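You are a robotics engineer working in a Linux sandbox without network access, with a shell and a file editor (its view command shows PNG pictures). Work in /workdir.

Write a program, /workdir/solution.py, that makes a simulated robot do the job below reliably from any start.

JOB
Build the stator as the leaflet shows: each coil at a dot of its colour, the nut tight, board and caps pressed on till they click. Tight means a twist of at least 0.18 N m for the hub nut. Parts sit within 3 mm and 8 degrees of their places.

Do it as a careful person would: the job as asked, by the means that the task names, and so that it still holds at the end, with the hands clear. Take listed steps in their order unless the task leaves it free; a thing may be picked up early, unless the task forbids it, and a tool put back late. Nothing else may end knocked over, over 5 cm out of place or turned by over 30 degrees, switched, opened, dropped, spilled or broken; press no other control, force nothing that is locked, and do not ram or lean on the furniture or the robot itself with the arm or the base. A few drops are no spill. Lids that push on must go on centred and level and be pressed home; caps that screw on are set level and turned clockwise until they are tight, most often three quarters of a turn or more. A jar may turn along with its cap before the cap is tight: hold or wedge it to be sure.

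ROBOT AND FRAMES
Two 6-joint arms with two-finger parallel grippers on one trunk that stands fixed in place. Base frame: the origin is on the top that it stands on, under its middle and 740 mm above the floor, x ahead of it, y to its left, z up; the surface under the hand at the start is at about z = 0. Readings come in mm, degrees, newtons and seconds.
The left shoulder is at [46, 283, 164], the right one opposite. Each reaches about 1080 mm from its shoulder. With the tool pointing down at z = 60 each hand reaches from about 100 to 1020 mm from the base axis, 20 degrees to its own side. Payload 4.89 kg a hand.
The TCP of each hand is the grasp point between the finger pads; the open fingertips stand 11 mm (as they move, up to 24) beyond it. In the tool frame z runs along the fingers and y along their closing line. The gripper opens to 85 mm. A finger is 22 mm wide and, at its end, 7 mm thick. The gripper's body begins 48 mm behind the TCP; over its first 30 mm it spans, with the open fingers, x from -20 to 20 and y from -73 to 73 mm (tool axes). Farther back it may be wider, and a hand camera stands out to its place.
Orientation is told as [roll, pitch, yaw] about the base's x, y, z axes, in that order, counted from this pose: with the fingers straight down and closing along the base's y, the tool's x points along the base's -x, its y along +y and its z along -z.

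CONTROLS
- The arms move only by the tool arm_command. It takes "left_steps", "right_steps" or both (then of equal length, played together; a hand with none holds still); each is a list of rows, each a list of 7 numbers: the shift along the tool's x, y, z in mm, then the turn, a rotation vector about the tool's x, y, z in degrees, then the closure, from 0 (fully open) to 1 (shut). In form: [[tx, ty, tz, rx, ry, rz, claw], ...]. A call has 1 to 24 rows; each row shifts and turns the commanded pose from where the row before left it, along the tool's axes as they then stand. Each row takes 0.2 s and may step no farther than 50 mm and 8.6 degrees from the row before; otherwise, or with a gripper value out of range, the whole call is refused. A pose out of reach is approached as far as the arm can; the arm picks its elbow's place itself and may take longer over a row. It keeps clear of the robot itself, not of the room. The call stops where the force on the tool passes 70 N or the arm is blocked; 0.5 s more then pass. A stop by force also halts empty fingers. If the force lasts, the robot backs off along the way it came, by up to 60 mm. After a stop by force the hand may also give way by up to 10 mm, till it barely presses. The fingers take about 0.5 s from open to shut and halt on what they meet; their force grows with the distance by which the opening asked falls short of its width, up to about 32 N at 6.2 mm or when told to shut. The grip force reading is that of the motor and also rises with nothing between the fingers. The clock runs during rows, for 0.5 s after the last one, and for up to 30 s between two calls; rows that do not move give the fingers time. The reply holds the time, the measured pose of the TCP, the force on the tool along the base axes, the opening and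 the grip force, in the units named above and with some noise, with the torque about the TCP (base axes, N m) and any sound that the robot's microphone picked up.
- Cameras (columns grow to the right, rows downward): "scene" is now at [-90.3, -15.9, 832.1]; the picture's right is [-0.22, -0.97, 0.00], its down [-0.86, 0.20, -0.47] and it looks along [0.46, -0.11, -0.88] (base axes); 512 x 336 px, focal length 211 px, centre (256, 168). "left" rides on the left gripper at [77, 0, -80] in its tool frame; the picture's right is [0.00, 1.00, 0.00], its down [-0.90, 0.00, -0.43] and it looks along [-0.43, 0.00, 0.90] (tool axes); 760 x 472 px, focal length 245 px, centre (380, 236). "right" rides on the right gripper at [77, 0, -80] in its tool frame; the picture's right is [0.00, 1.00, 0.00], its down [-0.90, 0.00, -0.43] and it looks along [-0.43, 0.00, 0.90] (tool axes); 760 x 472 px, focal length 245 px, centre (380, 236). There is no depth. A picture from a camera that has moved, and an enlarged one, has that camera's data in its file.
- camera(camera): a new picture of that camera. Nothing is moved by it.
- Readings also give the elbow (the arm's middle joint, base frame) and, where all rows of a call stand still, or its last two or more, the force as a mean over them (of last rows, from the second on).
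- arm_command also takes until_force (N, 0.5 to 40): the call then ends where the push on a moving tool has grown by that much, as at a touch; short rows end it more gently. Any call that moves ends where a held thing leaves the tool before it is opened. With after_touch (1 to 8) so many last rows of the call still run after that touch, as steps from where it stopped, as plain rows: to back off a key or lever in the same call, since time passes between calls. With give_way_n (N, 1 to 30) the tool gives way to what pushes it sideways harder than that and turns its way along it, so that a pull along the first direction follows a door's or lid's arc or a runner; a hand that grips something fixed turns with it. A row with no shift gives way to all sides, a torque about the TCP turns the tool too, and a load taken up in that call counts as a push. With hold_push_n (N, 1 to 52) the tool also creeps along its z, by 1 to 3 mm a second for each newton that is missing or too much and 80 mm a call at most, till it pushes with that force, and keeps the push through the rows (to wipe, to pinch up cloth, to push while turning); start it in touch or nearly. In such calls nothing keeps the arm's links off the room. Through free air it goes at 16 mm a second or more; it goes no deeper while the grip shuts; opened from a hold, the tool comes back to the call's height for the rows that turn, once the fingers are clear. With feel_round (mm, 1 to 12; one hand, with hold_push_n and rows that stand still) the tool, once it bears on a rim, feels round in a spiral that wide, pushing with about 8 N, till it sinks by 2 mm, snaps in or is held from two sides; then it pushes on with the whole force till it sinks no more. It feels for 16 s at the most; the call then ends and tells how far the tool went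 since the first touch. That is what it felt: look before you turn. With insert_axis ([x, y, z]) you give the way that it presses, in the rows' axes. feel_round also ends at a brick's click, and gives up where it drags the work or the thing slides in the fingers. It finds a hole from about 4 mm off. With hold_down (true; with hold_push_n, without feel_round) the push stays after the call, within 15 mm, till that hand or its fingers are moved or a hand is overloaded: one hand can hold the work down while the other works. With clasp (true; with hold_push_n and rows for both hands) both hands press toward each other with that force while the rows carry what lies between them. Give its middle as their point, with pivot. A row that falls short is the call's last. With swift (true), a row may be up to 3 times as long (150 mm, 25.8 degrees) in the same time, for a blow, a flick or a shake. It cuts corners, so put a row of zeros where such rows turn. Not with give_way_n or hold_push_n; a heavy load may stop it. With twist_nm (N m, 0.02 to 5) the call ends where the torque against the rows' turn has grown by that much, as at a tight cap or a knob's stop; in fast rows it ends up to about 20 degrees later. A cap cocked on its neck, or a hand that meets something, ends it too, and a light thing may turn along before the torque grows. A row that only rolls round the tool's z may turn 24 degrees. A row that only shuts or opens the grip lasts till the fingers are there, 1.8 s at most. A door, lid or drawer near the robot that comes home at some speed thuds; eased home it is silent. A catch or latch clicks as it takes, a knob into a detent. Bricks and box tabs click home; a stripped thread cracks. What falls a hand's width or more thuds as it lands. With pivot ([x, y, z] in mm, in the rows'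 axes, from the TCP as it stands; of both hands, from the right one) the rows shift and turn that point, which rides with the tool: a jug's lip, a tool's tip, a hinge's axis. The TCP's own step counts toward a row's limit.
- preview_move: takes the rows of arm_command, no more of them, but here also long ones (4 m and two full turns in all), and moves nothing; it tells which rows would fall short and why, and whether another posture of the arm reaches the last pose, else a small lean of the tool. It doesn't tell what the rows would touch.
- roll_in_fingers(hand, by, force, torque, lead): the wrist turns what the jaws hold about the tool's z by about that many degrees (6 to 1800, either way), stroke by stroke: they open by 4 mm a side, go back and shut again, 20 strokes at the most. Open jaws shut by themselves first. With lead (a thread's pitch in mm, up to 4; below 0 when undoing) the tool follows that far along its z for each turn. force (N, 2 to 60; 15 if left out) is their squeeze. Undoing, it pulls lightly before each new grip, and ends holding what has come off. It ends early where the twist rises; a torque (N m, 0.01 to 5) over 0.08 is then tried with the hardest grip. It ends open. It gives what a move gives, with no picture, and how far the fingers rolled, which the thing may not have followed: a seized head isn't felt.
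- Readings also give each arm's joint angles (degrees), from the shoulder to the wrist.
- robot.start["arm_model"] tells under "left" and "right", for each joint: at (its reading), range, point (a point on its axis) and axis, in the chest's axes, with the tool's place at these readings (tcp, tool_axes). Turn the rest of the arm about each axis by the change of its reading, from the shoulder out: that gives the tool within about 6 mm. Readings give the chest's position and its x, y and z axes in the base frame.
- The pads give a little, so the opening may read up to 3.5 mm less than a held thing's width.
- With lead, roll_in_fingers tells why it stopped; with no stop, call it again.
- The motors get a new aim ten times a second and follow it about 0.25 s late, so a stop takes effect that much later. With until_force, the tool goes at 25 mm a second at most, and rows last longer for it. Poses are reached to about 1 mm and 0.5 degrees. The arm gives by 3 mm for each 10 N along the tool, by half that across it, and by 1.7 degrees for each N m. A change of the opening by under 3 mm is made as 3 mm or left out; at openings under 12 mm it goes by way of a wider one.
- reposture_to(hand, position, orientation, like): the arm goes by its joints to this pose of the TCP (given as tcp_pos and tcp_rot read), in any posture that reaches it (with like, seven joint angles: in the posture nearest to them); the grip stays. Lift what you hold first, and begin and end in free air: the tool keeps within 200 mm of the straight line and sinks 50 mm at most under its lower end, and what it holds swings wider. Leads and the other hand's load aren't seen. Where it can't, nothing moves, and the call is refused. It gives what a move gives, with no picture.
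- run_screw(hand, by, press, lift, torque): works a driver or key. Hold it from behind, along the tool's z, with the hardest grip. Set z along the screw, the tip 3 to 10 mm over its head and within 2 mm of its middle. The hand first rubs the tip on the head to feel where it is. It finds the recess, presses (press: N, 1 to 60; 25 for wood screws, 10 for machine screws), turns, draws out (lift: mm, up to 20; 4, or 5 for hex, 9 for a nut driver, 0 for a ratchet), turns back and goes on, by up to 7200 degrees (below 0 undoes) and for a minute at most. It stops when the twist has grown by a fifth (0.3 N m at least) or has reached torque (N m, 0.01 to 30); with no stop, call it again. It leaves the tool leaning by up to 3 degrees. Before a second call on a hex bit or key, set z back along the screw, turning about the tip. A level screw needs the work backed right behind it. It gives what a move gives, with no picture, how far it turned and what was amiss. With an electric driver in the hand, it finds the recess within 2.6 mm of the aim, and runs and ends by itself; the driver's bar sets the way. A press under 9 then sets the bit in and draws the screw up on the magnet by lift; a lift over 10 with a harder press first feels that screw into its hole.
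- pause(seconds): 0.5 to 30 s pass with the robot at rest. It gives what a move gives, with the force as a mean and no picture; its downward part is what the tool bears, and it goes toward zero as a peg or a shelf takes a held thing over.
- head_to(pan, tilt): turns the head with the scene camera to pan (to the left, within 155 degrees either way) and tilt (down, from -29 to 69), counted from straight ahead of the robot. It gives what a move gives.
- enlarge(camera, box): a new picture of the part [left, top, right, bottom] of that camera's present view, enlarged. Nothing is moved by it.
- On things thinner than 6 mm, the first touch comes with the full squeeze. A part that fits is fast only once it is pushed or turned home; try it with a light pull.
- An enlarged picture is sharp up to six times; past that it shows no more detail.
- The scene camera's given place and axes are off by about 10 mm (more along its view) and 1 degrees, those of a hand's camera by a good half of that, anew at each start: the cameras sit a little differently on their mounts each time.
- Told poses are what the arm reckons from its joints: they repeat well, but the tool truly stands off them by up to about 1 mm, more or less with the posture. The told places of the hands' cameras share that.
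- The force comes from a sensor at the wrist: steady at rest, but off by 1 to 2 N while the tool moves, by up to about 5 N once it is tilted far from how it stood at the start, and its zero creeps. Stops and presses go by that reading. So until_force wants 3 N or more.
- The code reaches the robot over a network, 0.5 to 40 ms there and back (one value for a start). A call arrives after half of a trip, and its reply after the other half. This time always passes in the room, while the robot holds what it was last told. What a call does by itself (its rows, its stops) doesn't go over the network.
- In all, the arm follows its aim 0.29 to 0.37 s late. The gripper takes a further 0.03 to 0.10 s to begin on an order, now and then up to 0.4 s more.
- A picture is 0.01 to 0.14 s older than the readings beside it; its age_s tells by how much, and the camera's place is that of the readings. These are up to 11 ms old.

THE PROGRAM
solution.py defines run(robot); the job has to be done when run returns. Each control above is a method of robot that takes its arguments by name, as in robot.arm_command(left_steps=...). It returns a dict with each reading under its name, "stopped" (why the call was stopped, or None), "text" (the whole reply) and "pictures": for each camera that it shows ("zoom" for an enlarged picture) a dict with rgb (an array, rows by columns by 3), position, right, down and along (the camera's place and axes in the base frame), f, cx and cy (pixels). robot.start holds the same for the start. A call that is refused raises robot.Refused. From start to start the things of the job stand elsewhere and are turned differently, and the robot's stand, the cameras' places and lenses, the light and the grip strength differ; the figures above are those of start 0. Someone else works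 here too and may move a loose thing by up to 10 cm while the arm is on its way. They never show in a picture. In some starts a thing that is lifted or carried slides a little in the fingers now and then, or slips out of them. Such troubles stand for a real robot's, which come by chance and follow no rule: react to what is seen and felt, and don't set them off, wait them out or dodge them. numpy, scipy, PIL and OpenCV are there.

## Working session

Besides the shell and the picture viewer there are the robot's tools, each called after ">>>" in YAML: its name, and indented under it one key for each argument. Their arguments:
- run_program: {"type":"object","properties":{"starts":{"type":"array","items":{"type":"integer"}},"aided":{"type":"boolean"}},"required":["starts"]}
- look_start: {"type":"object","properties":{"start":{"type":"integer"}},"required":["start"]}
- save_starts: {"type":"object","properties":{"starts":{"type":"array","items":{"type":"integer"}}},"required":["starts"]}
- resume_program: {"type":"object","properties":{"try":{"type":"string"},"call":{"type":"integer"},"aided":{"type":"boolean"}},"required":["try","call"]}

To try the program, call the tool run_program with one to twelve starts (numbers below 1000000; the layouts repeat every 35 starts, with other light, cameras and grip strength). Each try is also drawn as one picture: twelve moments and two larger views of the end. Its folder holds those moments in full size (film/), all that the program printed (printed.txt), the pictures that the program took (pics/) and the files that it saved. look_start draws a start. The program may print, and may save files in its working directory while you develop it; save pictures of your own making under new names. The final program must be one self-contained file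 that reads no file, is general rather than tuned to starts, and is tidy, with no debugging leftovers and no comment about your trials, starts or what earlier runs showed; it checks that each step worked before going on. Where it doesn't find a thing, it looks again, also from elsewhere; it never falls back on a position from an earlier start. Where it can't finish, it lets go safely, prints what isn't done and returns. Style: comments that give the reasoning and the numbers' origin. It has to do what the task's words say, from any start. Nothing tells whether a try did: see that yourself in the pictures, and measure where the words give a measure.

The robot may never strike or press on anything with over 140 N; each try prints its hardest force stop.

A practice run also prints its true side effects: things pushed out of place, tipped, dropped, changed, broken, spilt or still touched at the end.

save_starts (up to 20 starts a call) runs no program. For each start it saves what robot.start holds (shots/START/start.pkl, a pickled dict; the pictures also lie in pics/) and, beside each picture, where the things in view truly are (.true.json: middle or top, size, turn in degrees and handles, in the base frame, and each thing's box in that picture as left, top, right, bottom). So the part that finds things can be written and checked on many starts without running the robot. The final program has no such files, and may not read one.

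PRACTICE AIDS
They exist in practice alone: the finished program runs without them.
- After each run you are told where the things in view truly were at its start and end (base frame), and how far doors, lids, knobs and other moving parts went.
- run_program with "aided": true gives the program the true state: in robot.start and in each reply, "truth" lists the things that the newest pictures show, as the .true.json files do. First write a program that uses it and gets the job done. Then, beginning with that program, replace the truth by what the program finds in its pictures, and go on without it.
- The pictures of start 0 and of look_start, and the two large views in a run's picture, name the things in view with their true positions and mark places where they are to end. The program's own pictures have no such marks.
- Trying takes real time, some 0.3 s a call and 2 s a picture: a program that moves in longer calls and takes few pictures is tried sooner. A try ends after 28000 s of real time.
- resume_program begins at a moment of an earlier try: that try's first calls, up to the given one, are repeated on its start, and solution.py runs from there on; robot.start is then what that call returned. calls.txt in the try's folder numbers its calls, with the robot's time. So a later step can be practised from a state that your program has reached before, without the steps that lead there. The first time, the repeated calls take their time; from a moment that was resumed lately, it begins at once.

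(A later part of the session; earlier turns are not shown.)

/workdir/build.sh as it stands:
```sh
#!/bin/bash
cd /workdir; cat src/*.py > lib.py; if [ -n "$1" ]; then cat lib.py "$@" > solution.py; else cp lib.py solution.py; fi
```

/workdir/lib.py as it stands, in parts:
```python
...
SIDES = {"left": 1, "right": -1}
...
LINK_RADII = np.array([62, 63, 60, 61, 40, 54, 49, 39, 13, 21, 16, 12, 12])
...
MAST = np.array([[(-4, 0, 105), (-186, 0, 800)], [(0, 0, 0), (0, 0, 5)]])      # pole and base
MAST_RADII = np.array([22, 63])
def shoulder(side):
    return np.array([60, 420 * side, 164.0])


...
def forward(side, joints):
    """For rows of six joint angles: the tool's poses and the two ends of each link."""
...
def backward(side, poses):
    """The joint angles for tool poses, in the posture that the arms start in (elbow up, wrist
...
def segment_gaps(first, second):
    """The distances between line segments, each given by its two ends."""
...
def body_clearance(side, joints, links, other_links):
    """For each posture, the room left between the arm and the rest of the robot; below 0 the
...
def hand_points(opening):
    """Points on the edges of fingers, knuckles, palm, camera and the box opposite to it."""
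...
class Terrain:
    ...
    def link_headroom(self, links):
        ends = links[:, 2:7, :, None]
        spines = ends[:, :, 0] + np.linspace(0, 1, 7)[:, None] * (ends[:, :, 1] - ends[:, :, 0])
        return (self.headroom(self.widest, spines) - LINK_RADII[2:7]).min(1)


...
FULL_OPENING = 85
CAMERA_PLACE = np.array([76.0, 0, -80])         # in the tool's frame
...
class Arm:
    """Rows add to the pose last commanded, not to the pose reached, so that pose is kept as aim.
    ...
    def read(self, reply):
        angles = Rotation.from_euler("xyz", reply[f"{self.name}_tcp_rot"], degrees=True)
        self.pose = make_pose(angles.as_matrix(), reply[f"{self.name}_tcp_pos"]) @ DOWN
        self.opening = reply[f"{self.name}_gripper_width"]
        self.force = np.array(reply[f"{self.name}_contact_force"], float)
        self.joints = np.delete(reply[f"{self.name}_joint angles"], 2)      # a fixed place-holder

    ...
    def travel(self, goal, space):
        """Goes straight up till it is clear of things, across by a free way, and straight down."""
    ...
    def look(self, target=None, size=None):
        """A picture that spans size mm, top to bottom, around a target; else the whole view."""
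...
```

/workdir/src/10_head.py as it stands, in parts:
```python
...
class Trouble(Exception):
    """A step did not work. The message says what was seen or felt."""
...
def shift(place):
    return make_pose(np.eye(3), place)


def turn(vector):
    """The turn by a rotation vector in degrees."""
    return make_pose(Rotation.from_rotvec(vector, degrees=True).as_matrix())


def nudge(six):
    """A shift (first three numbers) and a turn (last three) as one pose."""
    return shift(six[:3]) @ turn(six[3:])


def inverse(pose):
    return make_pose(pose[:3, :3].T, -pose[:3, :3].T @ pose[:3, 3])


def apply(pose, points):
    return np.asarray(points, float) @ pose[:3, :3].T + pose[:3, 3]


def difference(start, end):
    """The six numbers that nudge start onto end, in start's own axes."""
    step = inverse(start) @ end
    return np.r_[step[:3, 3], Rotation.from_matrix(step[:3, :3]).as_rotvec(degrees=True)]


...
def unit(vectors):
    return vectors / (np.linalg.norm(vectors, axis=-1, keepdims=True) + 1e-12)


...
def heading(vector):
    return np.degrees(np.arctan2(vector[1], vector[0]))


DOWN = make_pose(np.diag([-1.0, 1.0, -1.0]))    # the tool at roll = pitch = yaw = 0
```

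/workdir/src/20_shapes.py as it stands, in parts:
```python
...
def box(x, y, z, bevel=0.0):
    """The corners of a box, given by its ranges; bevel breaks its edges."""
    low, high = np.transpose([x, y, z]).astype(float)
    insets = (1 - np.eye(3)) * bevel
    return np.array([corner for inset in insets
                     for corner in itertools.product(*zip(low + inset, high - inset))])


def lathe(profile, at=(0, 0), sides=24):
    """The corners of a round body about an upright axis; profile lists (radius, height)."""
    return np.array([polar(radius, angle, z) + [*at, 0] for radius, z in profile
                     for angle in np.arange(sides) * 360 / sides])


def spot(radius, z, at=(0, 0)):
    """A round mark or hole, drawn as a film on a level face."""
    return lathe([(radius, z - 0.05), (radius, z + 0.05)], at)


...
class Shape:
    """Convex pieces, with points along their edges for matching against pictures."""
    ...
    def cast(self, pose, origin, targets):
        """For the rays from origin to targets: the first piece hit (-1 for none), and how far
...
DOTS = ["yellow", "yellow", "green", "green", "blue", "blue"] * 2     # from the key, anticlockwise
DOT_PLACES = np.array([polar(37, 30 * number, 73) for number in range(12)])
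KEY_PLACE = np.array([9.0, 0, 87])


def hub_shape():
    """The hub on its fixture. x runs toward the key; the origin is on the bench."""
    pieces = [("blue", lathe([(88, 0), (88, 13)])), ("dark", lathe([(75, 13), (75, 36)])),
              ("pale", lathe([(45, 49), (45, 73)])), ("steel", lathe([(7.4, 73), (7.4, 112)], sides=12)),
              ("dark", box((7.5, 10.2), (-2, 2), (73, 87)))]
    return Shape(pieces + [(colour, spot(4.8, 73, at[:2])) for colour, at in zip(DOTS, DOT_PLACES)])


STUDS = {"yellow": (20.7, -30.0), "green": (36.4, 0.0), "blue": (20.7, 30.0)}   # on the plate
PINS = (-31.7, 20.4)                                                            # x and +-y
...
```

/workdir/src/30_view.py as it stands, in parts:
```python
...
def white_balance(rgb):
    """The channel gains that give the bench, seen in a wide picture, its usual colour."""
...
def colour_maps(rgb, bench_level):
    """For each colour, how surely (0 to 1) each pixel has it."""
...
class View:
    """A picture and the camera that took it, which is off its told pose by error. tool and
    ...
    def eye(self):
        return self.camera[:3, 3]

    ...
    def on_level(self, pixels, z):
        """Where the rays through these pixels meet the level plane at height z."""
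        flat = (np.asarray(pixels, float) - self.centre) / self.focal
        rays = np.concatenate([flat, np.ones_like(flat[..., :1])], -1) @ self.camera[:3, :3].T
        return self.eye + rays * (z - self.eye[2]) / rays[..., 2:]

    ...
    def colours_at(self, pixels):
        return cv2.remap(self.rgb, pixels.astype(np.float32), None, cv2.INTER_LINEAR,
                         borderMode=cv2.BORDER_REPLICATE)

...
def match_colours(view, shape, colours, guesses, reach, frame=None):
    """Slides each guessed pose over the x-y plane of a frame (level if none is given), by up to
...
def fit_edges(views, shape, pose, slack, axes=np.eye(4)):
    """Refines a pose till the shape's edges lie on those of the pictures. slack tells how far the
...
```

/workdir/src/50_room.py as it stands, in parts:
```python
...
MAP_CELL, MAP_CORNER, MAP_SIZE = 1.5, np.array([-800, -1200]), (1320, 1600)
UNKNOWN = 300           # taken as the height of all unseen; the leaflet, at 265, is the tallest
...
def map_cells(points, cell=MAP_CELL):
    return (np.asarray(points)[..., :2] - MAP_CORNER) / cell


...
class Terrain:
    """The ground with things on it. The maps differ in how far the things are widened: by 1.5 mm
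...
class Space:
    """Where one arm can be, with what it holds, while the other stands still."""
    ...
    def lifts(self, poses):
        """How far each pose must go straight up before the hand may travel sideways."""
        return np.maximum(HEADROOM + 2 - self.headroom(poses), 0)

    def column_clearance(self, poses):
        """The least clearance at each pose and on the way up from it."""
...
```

```bash
cd /workdir && python - <<'EOF'
p='/workdir/src/20_shapes.py';s=open(p).read()
old=s[s.index('def hub_shape():'):s.index('STUDS = {')]
new='''DOT_RING = Shape([(colour, spot(4.8, 73, at[:2])) for colour, at in zip(DOTS, DOT_PLACES)])

# The hub on its fixture. x runs toward the key; the origin is on the bench.
HUB = Shape([("blue", box((-78, 78), (-78, 78), (0, 13))),
             ("dark", lathe([(75, 13), (75, 36)])),
             ("pale", lathe([(50, 49), (50, 73)])),
             ("steel", lathe([(7.4, 73), (7.4, 112)], sides=12))]
            + [("steel", lathe([(7, 13), (7, 20)], (x, y), 6)) for x in (-66, 66) for y in (-66, 66)])

TRAY_FLOOR = 4
TRAY = Shape([("tray", box((-115, 115), (-80, 80), (0, TRAY_FLOOR)))]
             + [("tray", box((-115, 115), (66, 80), (0, 18)) * [1, side, 1]) for side in (1, -1)]
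             + [("tray", box((101, 115), (-80, 80), (0, 18)) * [side, 1, 1]) for side in (1, -1)])

# The leaflet leans back along x from its lower edge, where the origin is. It is drawn as a stair,
# 6 mm oversize. The bench's back rail runs a little behind its stand.
LEAFLET_HALF, LEAFLET_TOP, RAIL = 210, np.array([149.0, 0, 265]), 235
LEAFLET = Shape([("paper", box((LEAFLET_TOP[0] * step / 30 - 6, 200), (-216, 216),
                               (0, LEAFLET_TOP[2] * (step + 1) / 30))) for step in range(30)])

# The foot of the camera mast, in the base frame.
MAST_FOOT = Shape([("mast", lathe([(60, 0), (60, 45)])), ("mast", box((-125, 71), (-23, 23), (0, 111)))])

'''
s=s.replace(old,new).replace("KEY_PLACE = np.array([9.0, 0, 87])\n\n\nDOT_RING","KEY_PLACE = np.array([9.0, 0, 87])\nDOT_RING")
open(p,'w').write(s)
EOF
cat > src/35_fixtures.py <<'EOF'
# ---------------------------------------------------------------------------------------------
# Finding the hub, the leaflet and the trays
# ---------------------------------------------------------------------------------------------

def guess_hub(view, around, reach):
    """The likeliest place of the hub in a wide picture, by its pale top, black disc and blue foot."""
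    pose = shift([*around[:2], 0])
    for span in (reach, 40):            # the second round has the perspective right
        guesses = [shift(pose[:3, 3]) @ turn(Z * angle) for angle in (0, 22, 45, 67)]
        pose = match_colours(view, HUB, ["blue", "dark", "pale"], guesses, span)[0][1]
    return pose


def find_dots(view, guess, reach, angles):
    """The pose of the hub by its ring of dots, which leaves half a turn open; None if it is not
    there."""
    guesses = [guess @ turn(Z * angle) for angle in angles]
    overlap, pose = match_colours(view, DOT_RING, ["yellow", "green", "blue"], guesses, reach)[0]
    pose, share = fit_edges([view], DOT_RING, pose, [3, 3, 8, 2, 2, 3])
    return pose if overlap > 0.25 and share > 0.6 else None


def calibrate(views, rings):
    """Finds how a hand's camera is off its told pose, from pictures taken while the hand turned
    over the hub, and the poses that the ring of dots seemed to have. Gives that error, the true
    pose of the hub and the mean miss in mm."""
    seen = [view.pixels(apply(ring, DOT_PLACES)) for view, ring in zip(views, rings)]
    level = shift([*rings[0][:2, 3], 0]) @ turn(Z * heading(rings[0][:3, 0]))
    # The camera is off by about 6 mm and 0.6 degrees; the fixture stands flat on the bench.
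    slack = np.array([6, 6, 6, 0.6, 0.6, 0.6, 20, 20, 0.1, 0.1, 0.1, 5])

    def misses(unknowns):
        dots, rows = apply(level @ nudge(unknowns[6:]), DOT_PLACES), []
        for view, pixels in zip(views, seen):
            local = apply(inverse(view.told @ nudge(unknowns[:6])), dots)
            rows.append(local[:, :2] - (pixels - view.centre) / view.focal * local[:, 2:])
        return np.ravel(rows)

    best = least_squares(lambda unknowns: np.r_[misses(unknowns) / 0.3, unknowns / slack],
                         np.zeros(12)).x
    hub = level @ nudge(best[6:])
    middle = apply(hub, DOT_PLACES).mean(0)
    return (nudge(best[:6]), shift([*middle[:2], 0]) @ turn(Z * heading(hub[:3, 0])),
            np.abs(misses(best)).mean())


def face_key(views, hub):
    """Turns the hub's pose by half a turn if the black key is on the other side of the shaft."""
    def lightness(pose):
        key = apply(pose, [KEY_PLACE])
        return np.median([view.colours_at(view.pixels(key)[None]).mean() / view.bench_level
                          for view in views if HUB.cast(pose, view.eye, key)[1][0] > 1] or [1.0])

    return min((hub, hub @ turn(Z * 180)), key=lightness)


def paper_and_bench(view):
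    """Two images that are 1 on the leaflet's paper and on the bench."""
    maps = colour_maps(view.rgb, view.bench_level)
    return cv2.morphologyEx(maps["pale"], cv2.MORPH_CLOSE, np.ones((5, 5))), maps["bench"]


def find_leaflet(views, hub):
    """The leaflet's pose and a score up to 1: paper just inside its edges, bench just before it
    and beside it. It stands 150 to 350 mm from the hub and faces it."""
    def probes(inset):
        across = np.linspace(-1, 1, 13)[:, None] * (LEAFLET_HALF - inset) * Y
        up = np.linspace(0.1, 0.8, 8)[:, None] * LEAFLET_TOP
        paper = [across + unit(LEAFLET_TOP) * inset]
        paper += [up + side * (LEAFLET_HALF - inset) * Y for side in (1, -1)]
        beside = [up[:3] * X + side * (LEAFLET_HALF + inset) * Y for side in (1, -1)]
        return np.vstack(paper), np.vstack([across - inset * X] + beside)

    def scores(trials, inset):
        angles = np.radians(trials[:, 2:])
        total = np.zeros(len(trials))
        for kind, points in enumerate(probes(inset)):
            ahead, aside = points[:, 0] + trials[:, :1], points[:, 1] + trials[:, 1:2]
            world = np.stack([ahead * np.cos(angles) - aside * np.sin(angles),
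                              ahead * np.sin(angles) + aside * np.cos(angles),
                              points[:, 2] + 0 * ahead], -1) + hub[:3, 3]
            sums, counts = 0.0, 0.5
            for view, image in zip(views, images):
                pixels = view.pixels(world).astype(np.float32)
                sums += cv2.remap(image[kind], pixels, None, cv2.INTER_NEAREST)
                counts += cv2.remap(np.ones_like(image[kind]), pixels, None, cv2.INTER_NEAREST)
            total += (sums / counts).mean(1) / 2
        return total

    images = [paper_and_bench(view) for view in views]
    trials = np.array(list(itertools.product(range(150, 351, 15), range(-160, 161, 20), range(0, 360, 4))))
    best = trials[scores(trials, 16).argmax()]
    for inset, steps in ((8, (4, 5, 1.0)), (4, (1.5, 2, 0.4))):
        trials = best + np.array(list(itertools.product(range(-5, 6), repeat=3))) * steps
        best = trials[scores(trials, inset).argmax()]
    pose = shift(hub[:3, 3]) @ turn(Z * best[2]) @ shift([*best[:2], 0])
    return pose, scores(best[None], 8)[0]


EOF
cat > src/70_workplace.py <<'EOF'
# ---------------------------------------------------------------------------------------------
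# The workplace: what is known of it, and moving and looking in it
# ---------------------------------------------------------------------------------------------

# The idle arm points back and outward, hand 420 mm up: its shoulder then leaves the most room.
PARKED = np.array([-150.0, -10, 88, 78, 90, 0])
SIGHT = unit(np.array([-0.12, 0, 1]))   # in the tool's frame: a line of sight clear of the fingers


class Workplace:
    def __init__(self, robot):
        self.robot = robot
        self.arms = [Arm(robot, name) for name in SIDES]
        self.ground = np.full(MAP_SIZE, UNKNOWN, np.int16)
        self.hub = self.leaflet = self.bare = None
        self.fixtures = [(MAST_FOOT, np.eye(4))]
        self.parts = []

    def terrain(self, without=None):
        things = [(part.kind.shape, part.pose) for part in self.parts
                  if part is not without and part.pose is not None]
        return Terrain(self.ground, self.fixtures + things)

    def space(self, arm, terrain, opening=FULL_OPENING, hold=None, other_links=None):
        """The room of an arm, by default with the other one parked."""
        outline = hand_points(round(opening))[::3]
        if hold:
            outline = np.vstack([outline, apply(hold.pose, hold.part.kind.shape.points[::8])])
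        if other_links is None:
            other_links = forward(-arm.side, PARKED)[1][0]
        return Space(arm.side, terrain, other_links, outline, loaded=bool(hold))

    def is_parked(self, arm):
        return np.abs(arm.joints - PARKED).max() < 3

    def park(self, arm):
        other = self.arms[arm is self.arms[0]]
        if not self.is_parked(arm):
            arm.travel(forward(arm.side, PARKED)[0][0],
                       self.space(arm, self.terrain(), arm.opening, other_links=other.links))

    def go(self, arm, goal):
        self.park(self.arms[arm is self.arms[0]])
        opening = arm.opening if arm.hold else arm.opening_asked
        arm.travel(goal, self.space(arm, self.terrain(), opening, arm.hold))

    def effort(self, arm, poses, space):
        """What it costs to take the tool to each pose: 1 for each 100 degrees of the joints, 1 for
        each 10 mm that the clearance is under 25 mm; infinite where it cannot go."""
        room = space.column_clearance(poses)
        swing = np.abs(backward(arm.side, poses) - arm.joints) @ [1, 1, 1, 0.5, 0.5, 0.3] / 100
        return np.where(room > 3, swing + np.maximum(25 - room, 0) / 10, np.inf)

    def viewpoints(self, target, distance, arms):
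        """(arm, pose) for looks at a place from about that distance, the easiest first."""
        terrain, options = self.terrain(), []
        stances = list(itertools.product((0, -20, 20, -40), range(0, 360, 30)))
        axes = [turn(Z * yaw) @ turn(Y * lean) @ DOWN for lean, yaw in stances]
        poses = np.array([shift(target) @ each @ shift(-CAMERA_PLACE - SIGHT * distance) for each in axes])
        for arm in arms:
            space = self.space(arm, terrain)
            poses = np.array([shift(Z * lift) @ pose for lift, pose in zip(space.lifts(poses), poses)])
            for (lean, _), pose, cost in zip(stances, poses, self.effort(arm, poses, space)):
                if np.isfinite(cost):
                    sight = np.array([apply(pose, CAMERA_PLACE), target])
                    own = forward(arm.side, backward(arm.side, pose))[1][0, :5]
                    gaps = segment_gaps(sight, np.concatenate([own, space.other_links, MAST]))
                    gap = (gaps - np.r_[LINK_RADII[:5], LINK_RADII, MAST_RADII]).min()
                    rise = abs(np.linalg.norm(sight[0] - sight[1]) / distance - 1)
                    options.append((cost + abs(lean) / 15 + 6 * rise + max(30 - gap, 0) / 6, arm, pose))
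        return [option[1:] for option in sorted(options, key=lambda option: option[0])]

    def go_and_look(self, target, distance, size, arms=None, skip=0):
        """Takes a hand to a viewpoint, leaving out the first few, and gives its picture."""
        for arm, pose in self.viewpoints(target, distance, arms or self.arms)[skip:skip + 3]:
            try:
                self.go(arm, pose)
            except Trouble as trouble:
                print(trouble)
                continue
            return arm, arm.look(target, size)
        raise Trouble(f"no hand can look at {np.round(target)}")

    def find_hub(self):
        """The head's picture tells where to look; a hand's camera must then see the twelve dots."""
        head = self.robot.start["pictures"]["scene"]
        view = View(head, white_balance(head["rgb"]))
        guess = guess_hub(view, view.on_level(view.centre, 50), 450)
        for skip, around in enumerate([None, (350, 0), (350, 300), (350, -300), (150, 0)]):
            if around is not None:
                target = np.array([*around, 0.0])
                guess = guess_hub(self.go_and_look(target, 500, 800)[1], target, 300)
            view = self.go_and_look(guess[:3, 3] + 73 * Z, 350, 220, skip=skip)[1]
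            ring = find_dots(view, guess, 45, range(0, 180, 5))
            if ring is not None:
                return shift([*ring[:2, 3], 0]) @ turn(Z * heading(ring[:3, 0]))
        raise Trouble("the hub was not found")

    def calibrate_camera(self, arm):
        """Turns the hand over the hub, low and high by turns. Gives the close and wide pictures."""
        over = shift(self.hub[:3, 3])
        poses = np.array([over @ shift(Z * 155) @ turn(Z * yaw) @ DOWN for yaw in range(0, 360, 15)])
        poses = poses[self.space(arm, self.terrain()).column_clearance(poses) > 10]
        if len(poses) < 6:
            raise Trouble(f"the {arm.name} hand cannot work over the hub")
        poses = poses[np.argsort(backward(arm.side, poses)[:, 5])]
        close, wide, rings = [], [], []
        for number, index in enumerate(np.linspace(0, len(poses) - 1, 5).round().astype(int)):
            self.go(arm, shift(Z * 150 * (number % 2)) @ poses[index])
            view = arm.look(over[:3, 3] + 73 * Z, 120)
            ring = find_dots(view, self.hub, 20, (-3, 0, 3))
            if ring is not None:
                close.append(view)
                rings.append(ring)
            if number % 2:
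                wide.append(arm.look())
        if len(rings) < 4:
            raise Trouble(f"the {arm.name} camera does not show the hub's dots")
        arm.camera_error, hub, miss = calibrate(close, rings)
        print(arm.name, difference(np.eye(4), arm.camera_error), hub[:2, 3], heading(hub[:3, 0]), miss)
        if miss > 0.4:
            raise Trouble(f"the {arm.name} camera's pictures of the hub disagree by {miss:.1f} mm")
        for view in close + wide:
            view.camera = view.told @ arm.camera_error
        self.hub = hub
        return close, wide

    def set_up(self):
        """Finds the fixed things and calibrates the cameras."""
        self.hub = self.find_hub()
        # Nothing around the hub is taller than a coil in its tray, and the leaflet is farther off.
        for place, radius in [(self.hub[:2, 3], 180)] + [(shoulder(side)[:2], 230) for side in (1, -1)]:
            cv2.circle(self.ground, map_cells(place)[::-1].astype(int), int(radius / MAP_CELL), 55, -1)
        self.fixtures.append((HUB, self.hub))
        close, wide = [], []
        for arm in sorted(self.arms, key=self.is_parked):
            more = self.calibrate_camera(arm)
            close, wide = close + more[0], wide + more[1]
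        self.hub = face_key(close, self.hub)
        self.leaflet, score = find_leaflet(wide, self.hub)
        print("leaflet", self.leaflet[:2, 3], heading(self.leaflet[:3, 0]), score, "key", heading(self.hub[:3, 0]))
        self.fixtures[1:] = [(HUB, self.hub), (LEAFLET, self.leaflet)]
        return wide

    def survey_views(self, skip=0):
        """Pictures of the whole work area: 1300 mm along the bench and from its front to the rail."""
        views = []
        busy = min(self.arms, key=self.is_parked)
        columns = sorted((-480, -160, 160, 480), key=lambda y: np.linalg.norm(
            apply(self.leaflet, [0, y, 0]) - shoulder(busy.side)))
        for number, y in enumerate(columns):
            for x in (-380, -140, 100)[::(-1) ** number]:
                if x < 0 or abs(y) > LEAFLET_HALF:
                    try:
                        views.append(self.go_and_look(apply(self.leaflet, [x, y, 0]), 440, 400, skip=skip)[1])
                    except Trouble as trouble:
                        print(trouble)
        return views


EOF
python - <<'EOF'
p='/workdir/src/50_room.py';s=open(p).read()
open(p,'w').write(s)
EOF
cat > x_survey.py <<'EOF'
import pickle,time
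_vi=View.__init__
def _init(self,picture,*a,**k):
    _vi(self,picture,*a,**k);self.raw=(picture,a,k)
View.__init__=_init
def pack(v): return dict(picture=v.raw[0],gains=v.raw[1][0],error=inverse(v.told)@v.camera,tool=v.tool,opening=v.raw[1][3] if len(v.raw[1])>3 else None)
def run(robot):
    np.set_printoptions(suppress=True,precision=2)
    t=time.time();w=Workplace(robot)
    wide=w.set_up();print('t',time.time()-t)
    views=w.survey_views();print('t',time.time()-t,len(views))
    pickle.dump(dict(hub=w.hub,leaflet=w.leaflet,wide=[pack(v) for v in wide],views=[pack(v) for v in views]),open('survey.pkl','wb'))
EOF
./build.sh x_survey.py; cat > t2.py <<'EOF'
from dev import *
for s in range(37):
    d=pickle.load(open(f'shots/{s}/start.pkl','rb'));h=d['pictures']['scene']
    v=View(h,white_balance(h['rgb']));t=time.time();g=guess_hub(v,v.on_level(v.centre,50),450)
    L,sc=find_leaflet([v],g)
    print(s,g[:2,3].round(),round(heading(g[:3,0])),v.on_level(v.centre,50)[:2].round(),'leaf',(inverse(L)@g)[:2,3].round(),round(heading(L[:3,0])),round(sc,2),round(time.time()-t,1))
EOF
python t2.py
```

```text
0 [ 330. -138.] 67 [ 317. -109.] leaf [-179.  -48.] 0 0.58 0.2
1 [174. -52.] 67 [148. -45.] leaf [-238.  -20.] 180 0.49 0.1
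2 [ 360. -143.] 0 [331. -50.] leaf [-216. -105.] -2 0.58 0.1
3 [349. -38.] 67 [320. -77.] leaf [-217.   14.] 1 0.6 0.1
4 [355. -60.] 0 [ 394. -189.] leaf [-208.   36.] -3 0.63 0.1
5 [358. -50.] 0 [ 332. -104.] leaf [-223.   15.] 0 0.59 0.1
6 [338. -48.] 67 [348. -22.] leaf [-201.   85.] 1 0.59 0.1
7 [343.  53.] 22 [324.  11.] leaf [-227.   14.] 0 0.61 0.1
8 [336. -92.] 67 [ 371. -101.] leaf [-231.  -35.] -2 0.6 0.1
9 [361.  79.] 22 [304. 127.] leaf [-216.    7.] 0 0.61 0.1
10 [138.  31.] 22 [257.  50.] leaf [-228.   56.] -179 0.51 0.1
11 [ 358. -124.] 0 [ 371. -104.] leaf [-216.   25.] -1 0.58 0.1
12 [346. -58.] 0 [ 221. -148.] leaf [-206.   -4.] -1 0.61 0.1
13 [ 354. -164.] 67 [ 322. -154.] leaf [-199.   51.] 2 0.61 0.1
14 [145.  36.] 22 [177. 132.] leaf [-234.  -33.] 178 0.45 0.2
15 [ 361. -141.] 0 [ 274. -131.] leaf [-232.    6.] 1 0.63 0.1
16 [ 365. -151.] 0 [ 278. -151.] leaf [-222.   16.] 5 0.61 0.1
17 [353. -52.] 0 [312. -36.] leaf [-230.  -20.] 1 0.67 0.1
18 [342. -20.] 67 [281. -91.] leaf [-199. -114.] -6 0.63 0.2
19 [ 349. -147.] 22 [281. -89.] leaf [-207.   -1.] 0 0.61 0.2
20 [363.  59.] 22 [318. 101.] leaf [-229.   23.] 2 0.6 0.1
21 [ 362. -109.] 67 [346. -64.] leaf [-233.  -19.] 3 0.6 0.2
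22 [348. -43.] 0 [284. -95.] leaf [-218.  -35.] -3 0.6 0.1
23 [ 363. -135.] 0 [ 277. -106.] leaf [-213.  -58.] 1 0.62 0.1
24 [354.  11.] 0 [312. -76.] leaf [-214.  -36.] -2 0.62 0.1
25 [ 374. -161.] 0 [ 278. -138.] leaf [-217.   -8.] 0 0.61 0.2
26 [ 359. -144.] 0 [ 259. -134.] leaf [-192.  108.] 4 0.6 0.1
27 [ 359. -101.] 0 [298. -91.] leaf [-220.  -60.] -2 0.61 0.1
28 [294.  15.] 0 [287. -62.] leaf [-209.   -5.] -4 0.58 0.1
29 [343.  60.] 0 [324.  60.] leaf [-230.  -33.] 0 0.64 0.1
30 [361.  -6.] 0 [351.  64.] leaf [-226.  -60.] 1 0.57 0.1
31 [356. -97.] 67 [324. -55.] leaf [-221.  -10.] 3 0.61 0.1
32 [129.  51.] 22 [151.  32.] leaf [-210.  -75.] 178 0.52 0.1
33 [338. -58.] 0 [351.  19.] leaf [-194.   13.] 1 0.64 0.1
34 [ 351. -153.] 67 [ 431. -313.] leaf [-203.   15.] -1 0.61 0.1
35 [ 351. -139.] 0 [ 169. -213.] leaf [-190.  -60.] 0 0.61 0.2
36 [155. -52.] 67 [255.  12.] leaf [-230.  -18.] 179 0.53 0.1
```

```bash
cd /workdir && ls src && ./build.sh x_survey.py && python -c "import solution" && wc -l solution.py
```

```text
10_head.py
20_shapes.py
30_view.py
35_fixtures.py
40_body.py
50_room.py
60_arm.py
70_workplace.py
1163 solution.py
```

>>> run_program:
  starts: [0]
  aided: true

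```text
start 0: the program crashed; ended at 0 s after 0 calls; force stops 0; side effects: none; picture: runs/014_start0/film.png
truly, at the start (base frame, mm): yellow coil segment middle [163.0, 179.0, 28.0], turned -178.0 degrees; yellow coil segment middle [308.0, -331.0, 28.0], turned -177.0 degrees; green coil segment middle [243.0, 116.0, 28.0], turned -175.0 degrees; green coil segment middle [236.0, -402.0, 28.0], turned 179.0 degrees; blue coil segment middle [175.0, 39.0, 28.0], turned -172.0 degrees; blue coil segment middle [311.0, -471.0, 28.0], turned -178.0 degrees; yellow coil segment middle [249.0, 46.0, 28.0], turned -176.0 degrees; green coil segment middle [237.0, 185.0, 28.0], turned -173.0 degrees; green coil segment middle [235.0, -332.0, 28.0], turned -179.0 degrees; blue coil segment middle [169.0, 109.0, 28.0], turned -177.0 degrees; blue coil segment middle [310.0, -400.0, 28.0], turned -176.0 degrees; terminal plate middle [401.0, 38.0, 7.0], turned 14.0 degrees; hall board middle [487.0, -138.0, 7.0], turned -28.0 degrees; yellow terminal cap middle [519.0, -428.0, 7.0], turned 63.0 degrees; green terminal cap middle [508.0, -251.0, 11.0], turned -66.0 degrees; blue terminal cap middle [390.0, -359.0, 7.0], turned 99.0 degrees
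truly, at the end (base frame, mm): yellow coil segment middle [163.0, 179.0, 28.0], turned -178.0 degrees; yellow coil segment middle [308.0, -331.0, 28.0], turned -177.0 degrees; green coil segment middle [243.0, 116.0, 28.0], turned -175.0 degrees; green coil segment middle [236.0, -402.0, 28.0], turned 179.0 degrees; blue coil segment middle [175.0, 39.0, 28.0], turned -172.0 degrees; blue coil segment middle [311.0, -471.0, 28.0], turned -178.0 degrees; yellow coil segment middle [249.0, 46.0, 28.0], turned -176.0 degrees; green coil segment middle [237.0, 185.0, 28.0], turned -173.0 degrees; green coil segment middle [235.0, -332.0, 28.0], turned -179.0 degrees; blue coil segment middle [169.0, 109.0, 28.0], turned -177.0 degrees; blue coil segment middle [310.0, -400.0, 28.0], turned -176.0 degrees; terminal plate middle [401.0, 38.0, 7.0], turned 14.0 degrees; hall board middle [487.0, -138.0, 7.0], turned -28.0 degrees; yellow terminal cap middle [519.0, -428.0, 7.0], turned 63.0 degrees; green terminal cap middle [508.0, -251.0, 11.0], turned -66.0 degrees; blue terminal cap middle [390.0, -359.0, 7.0], turned 99.0 degrees
Traceback (most recent call last):
  File "solution.py", line 1161, in run
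    wide=w.set_up();print('t',time.time()-t)
  File "solution.py", line 1121, in set_up
    self.hub = self.find_hub()
               ~~~~~~~~~~~~~^^
  File "solution.py", line 1084, in find_hub
    view = self.go_and_look(guess[:3, 3] + 73 * Z, 350, 220, skip=skip)[1]
           ~~~~~~~~~~~~~~~~^^^^^^^^^^^^^^^^^^^^^^^^^^^^^^^^^^^^^^^^^^^^
  File "solution.py", line 1073, in go_and_look
    raise Trouble(f"no hand can look at {np.round(target)}")
<run_path>.Trouble: no hand can look at [ 330. -138.   73.]
```

```bash
cd /workdir && wc -l src/*.py && cat > t2.py <<'EOF'
from dev import *
class R: start=pickle.load(open('shots/0/start.pkl','rb'))
w=Workplace(R);a=w.arms[1];sp=w.space(a,w.terrain())
p=np.array([shift([400,-140,330])@turn(Z*y)@DOWN for y in (0,90)])
q=backward(-1,p);L=forward(-1,q)[1]
print(sp.lifts(p),body_clearance(-1,q,L,sp.other_links),sp.terrain.link_headroom(L))
EOF
python t2.py
```

```text
   91 src/10_head.py
  183 src/20_shapes.py
  214 src/30_view.py
   99 src/35_fixtures.py
  130 src/40_body.py
  138 src/50_room.py
  136 src/60_arm.py
  160 src/70_workplace.py
 1151 total
[0. 0.] [123.3   88.98] [-196. -196.]
```

```bash
cd /workdir && python - <<'EOF'
p='/workdir/src/70_workplace.py';s=open(p).read()
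s=s.replace('''        self.parts = []

    def terrain''','''        self.parts = []
        for side in SIDES.values():
            self.lower_ground(shoulder(side), 290)

    def lower_ground(self, place, radius):
        """Notes that nothing there is taller than a coil in its tray."""
        cv2.circle(self.ground, map_cells(place)[::-1].astype(int), int(radius / MAP_CELL), 55, -1)

    def terrain''')
s=s.replace('''        # Nothing around the hub is taller than a coil in its tray, and the leaflet is farther off.
        for place, radius in [(self.hub[:2, 3], 180)] + [(shoulder(side)[:2], 230) for side in (1, -1)]:
            cv2.circle(self.ground, map_cells(place)[::-1].astype(int), int(radius / MAP_CELL), 55, -1)
''','''        self.lower_ground(self.hub[:3, 3], 180)         # the leaflet is farther off than this
''')
open(p,'w').write(s)
EOF
./build.sh x_survey.py; python t2.py
```

```text
[0. 0.] [123.3   88.98] [49. 49.]
```

>>> run_program:
  starts: [0]
  aided: true

```text
start 0: the program ran to its end; ended at 153 s after 59 calls; force stops 0; side effects: none; picture: runs/015_start0/film.png
truly, at the start (base frame, mm): yellow coil segment middle [163.0, 179.0, 28.0], turned -178.0 degrees; yellow coil segment middle [308.0, -331.0, 28.0], turned -177.0 degrees; green coil segment middle [243.0, 116.0, 28.0], turned -175.0 degrees; green coil segment middle [236.0, -402.0, 28.0], turned 179.0 degrees; blue coil segment middle [175.0, 39.0, 28.0], turned -172.0 degrees; blue coil segment middle [311.0, -471.0, 28.0], turned -178.0 degrees; yellow coil segment middle [249.0, 46.0, 28.0], turned -176.0 degrees; green coil segment middle [237.0, 185.0, 28.0], turned -173.0 degrees; green coil segment middle [235.0, -332.0, 28.0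], turned -179.0 degrees; blue coil segment middle [169.0, 109.0, 28.0], turned -177.0 degrees; blue coil segment middle [310.0, -400.0, 28.0], turned -176.0 degrees; terminal plate middle [401.0, 38.0, 7.0], turned 14.0 degrees; hall board middle [487.0, -138.0, 7.0], turned -28.0 degrees; yellow terminal cap middle [519.0, -428.0, 7.0], turned 63.0 degrees; green terminal cap middle [508.0, -251.0, 11.0], turned -66.0 degrees; blue terminal cap middle [390.0, -359.0, 7.0], turned 99.0 degrees
truly, at the end (base frame, mm): yellow coil segment middle [163.0, 179.0, 28.0], turned -178.0 degrees; yellow coil segment middle [308.0, -331.0, 28.0], turned -177.0 degrees; green coil segment middle [243.0, 116.0, 28.0], turned -175.0 degrees; blue coil segment middle [175.0, 39.0, 28.0], turned -172.0 degrees; blue coil segment middle [311.0, -471.0, 28.0], turned -178.0 degrees; yellow coil segment middle [249.0, 46.0, 28.0], turned -176.0 degrees; yellow coil segment middle [237.0, -472.0, 28.0], turned 178.0 degrees; green coil segment middle [237.0, 185.0, 28.0], turned -173.0 degrees; green coil segment middle [235.0, -332.0, 28.0], turned -179.0 degrees; blue coil segment middle [169.0, 109.0, 28.0], turned -177.0 degrees; blue coil segment middle [310.0, -400.0, 28.0], turned -176.0 degrees; terminal plate middle [401.0, 38.0, 7.0], turned 14.0 degrees; brass spacer middle [180.0, -100.0, 6.0], turned -165.0 degrees; hall board middle [487.0, -138.0, 7.0], turned -28.0 degrees; yellow terminal cap middle [519.0, -428.0, 7.0], turned 63.0 degrees; green terminal cap middle [508.0, -251.0, 11.0], turned -66.0 degrees
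right [ 3.    1.74 -6.38 -0.47 -0.24 -0.18] [ 349.5  -139.79] 179.96868234499726 0.12812201318331554
left [-0.29 -4.   -0.61 -0.22  0.04 -0.16] [ 349.73 -139.89] -179.72525341919646 0.10491145259754445
leaflet [541.9  -90.53] 1.0 0.7256591618061066 key -179.72525341919646
t 50.14962387084961
t 84.17543506622314 10
```

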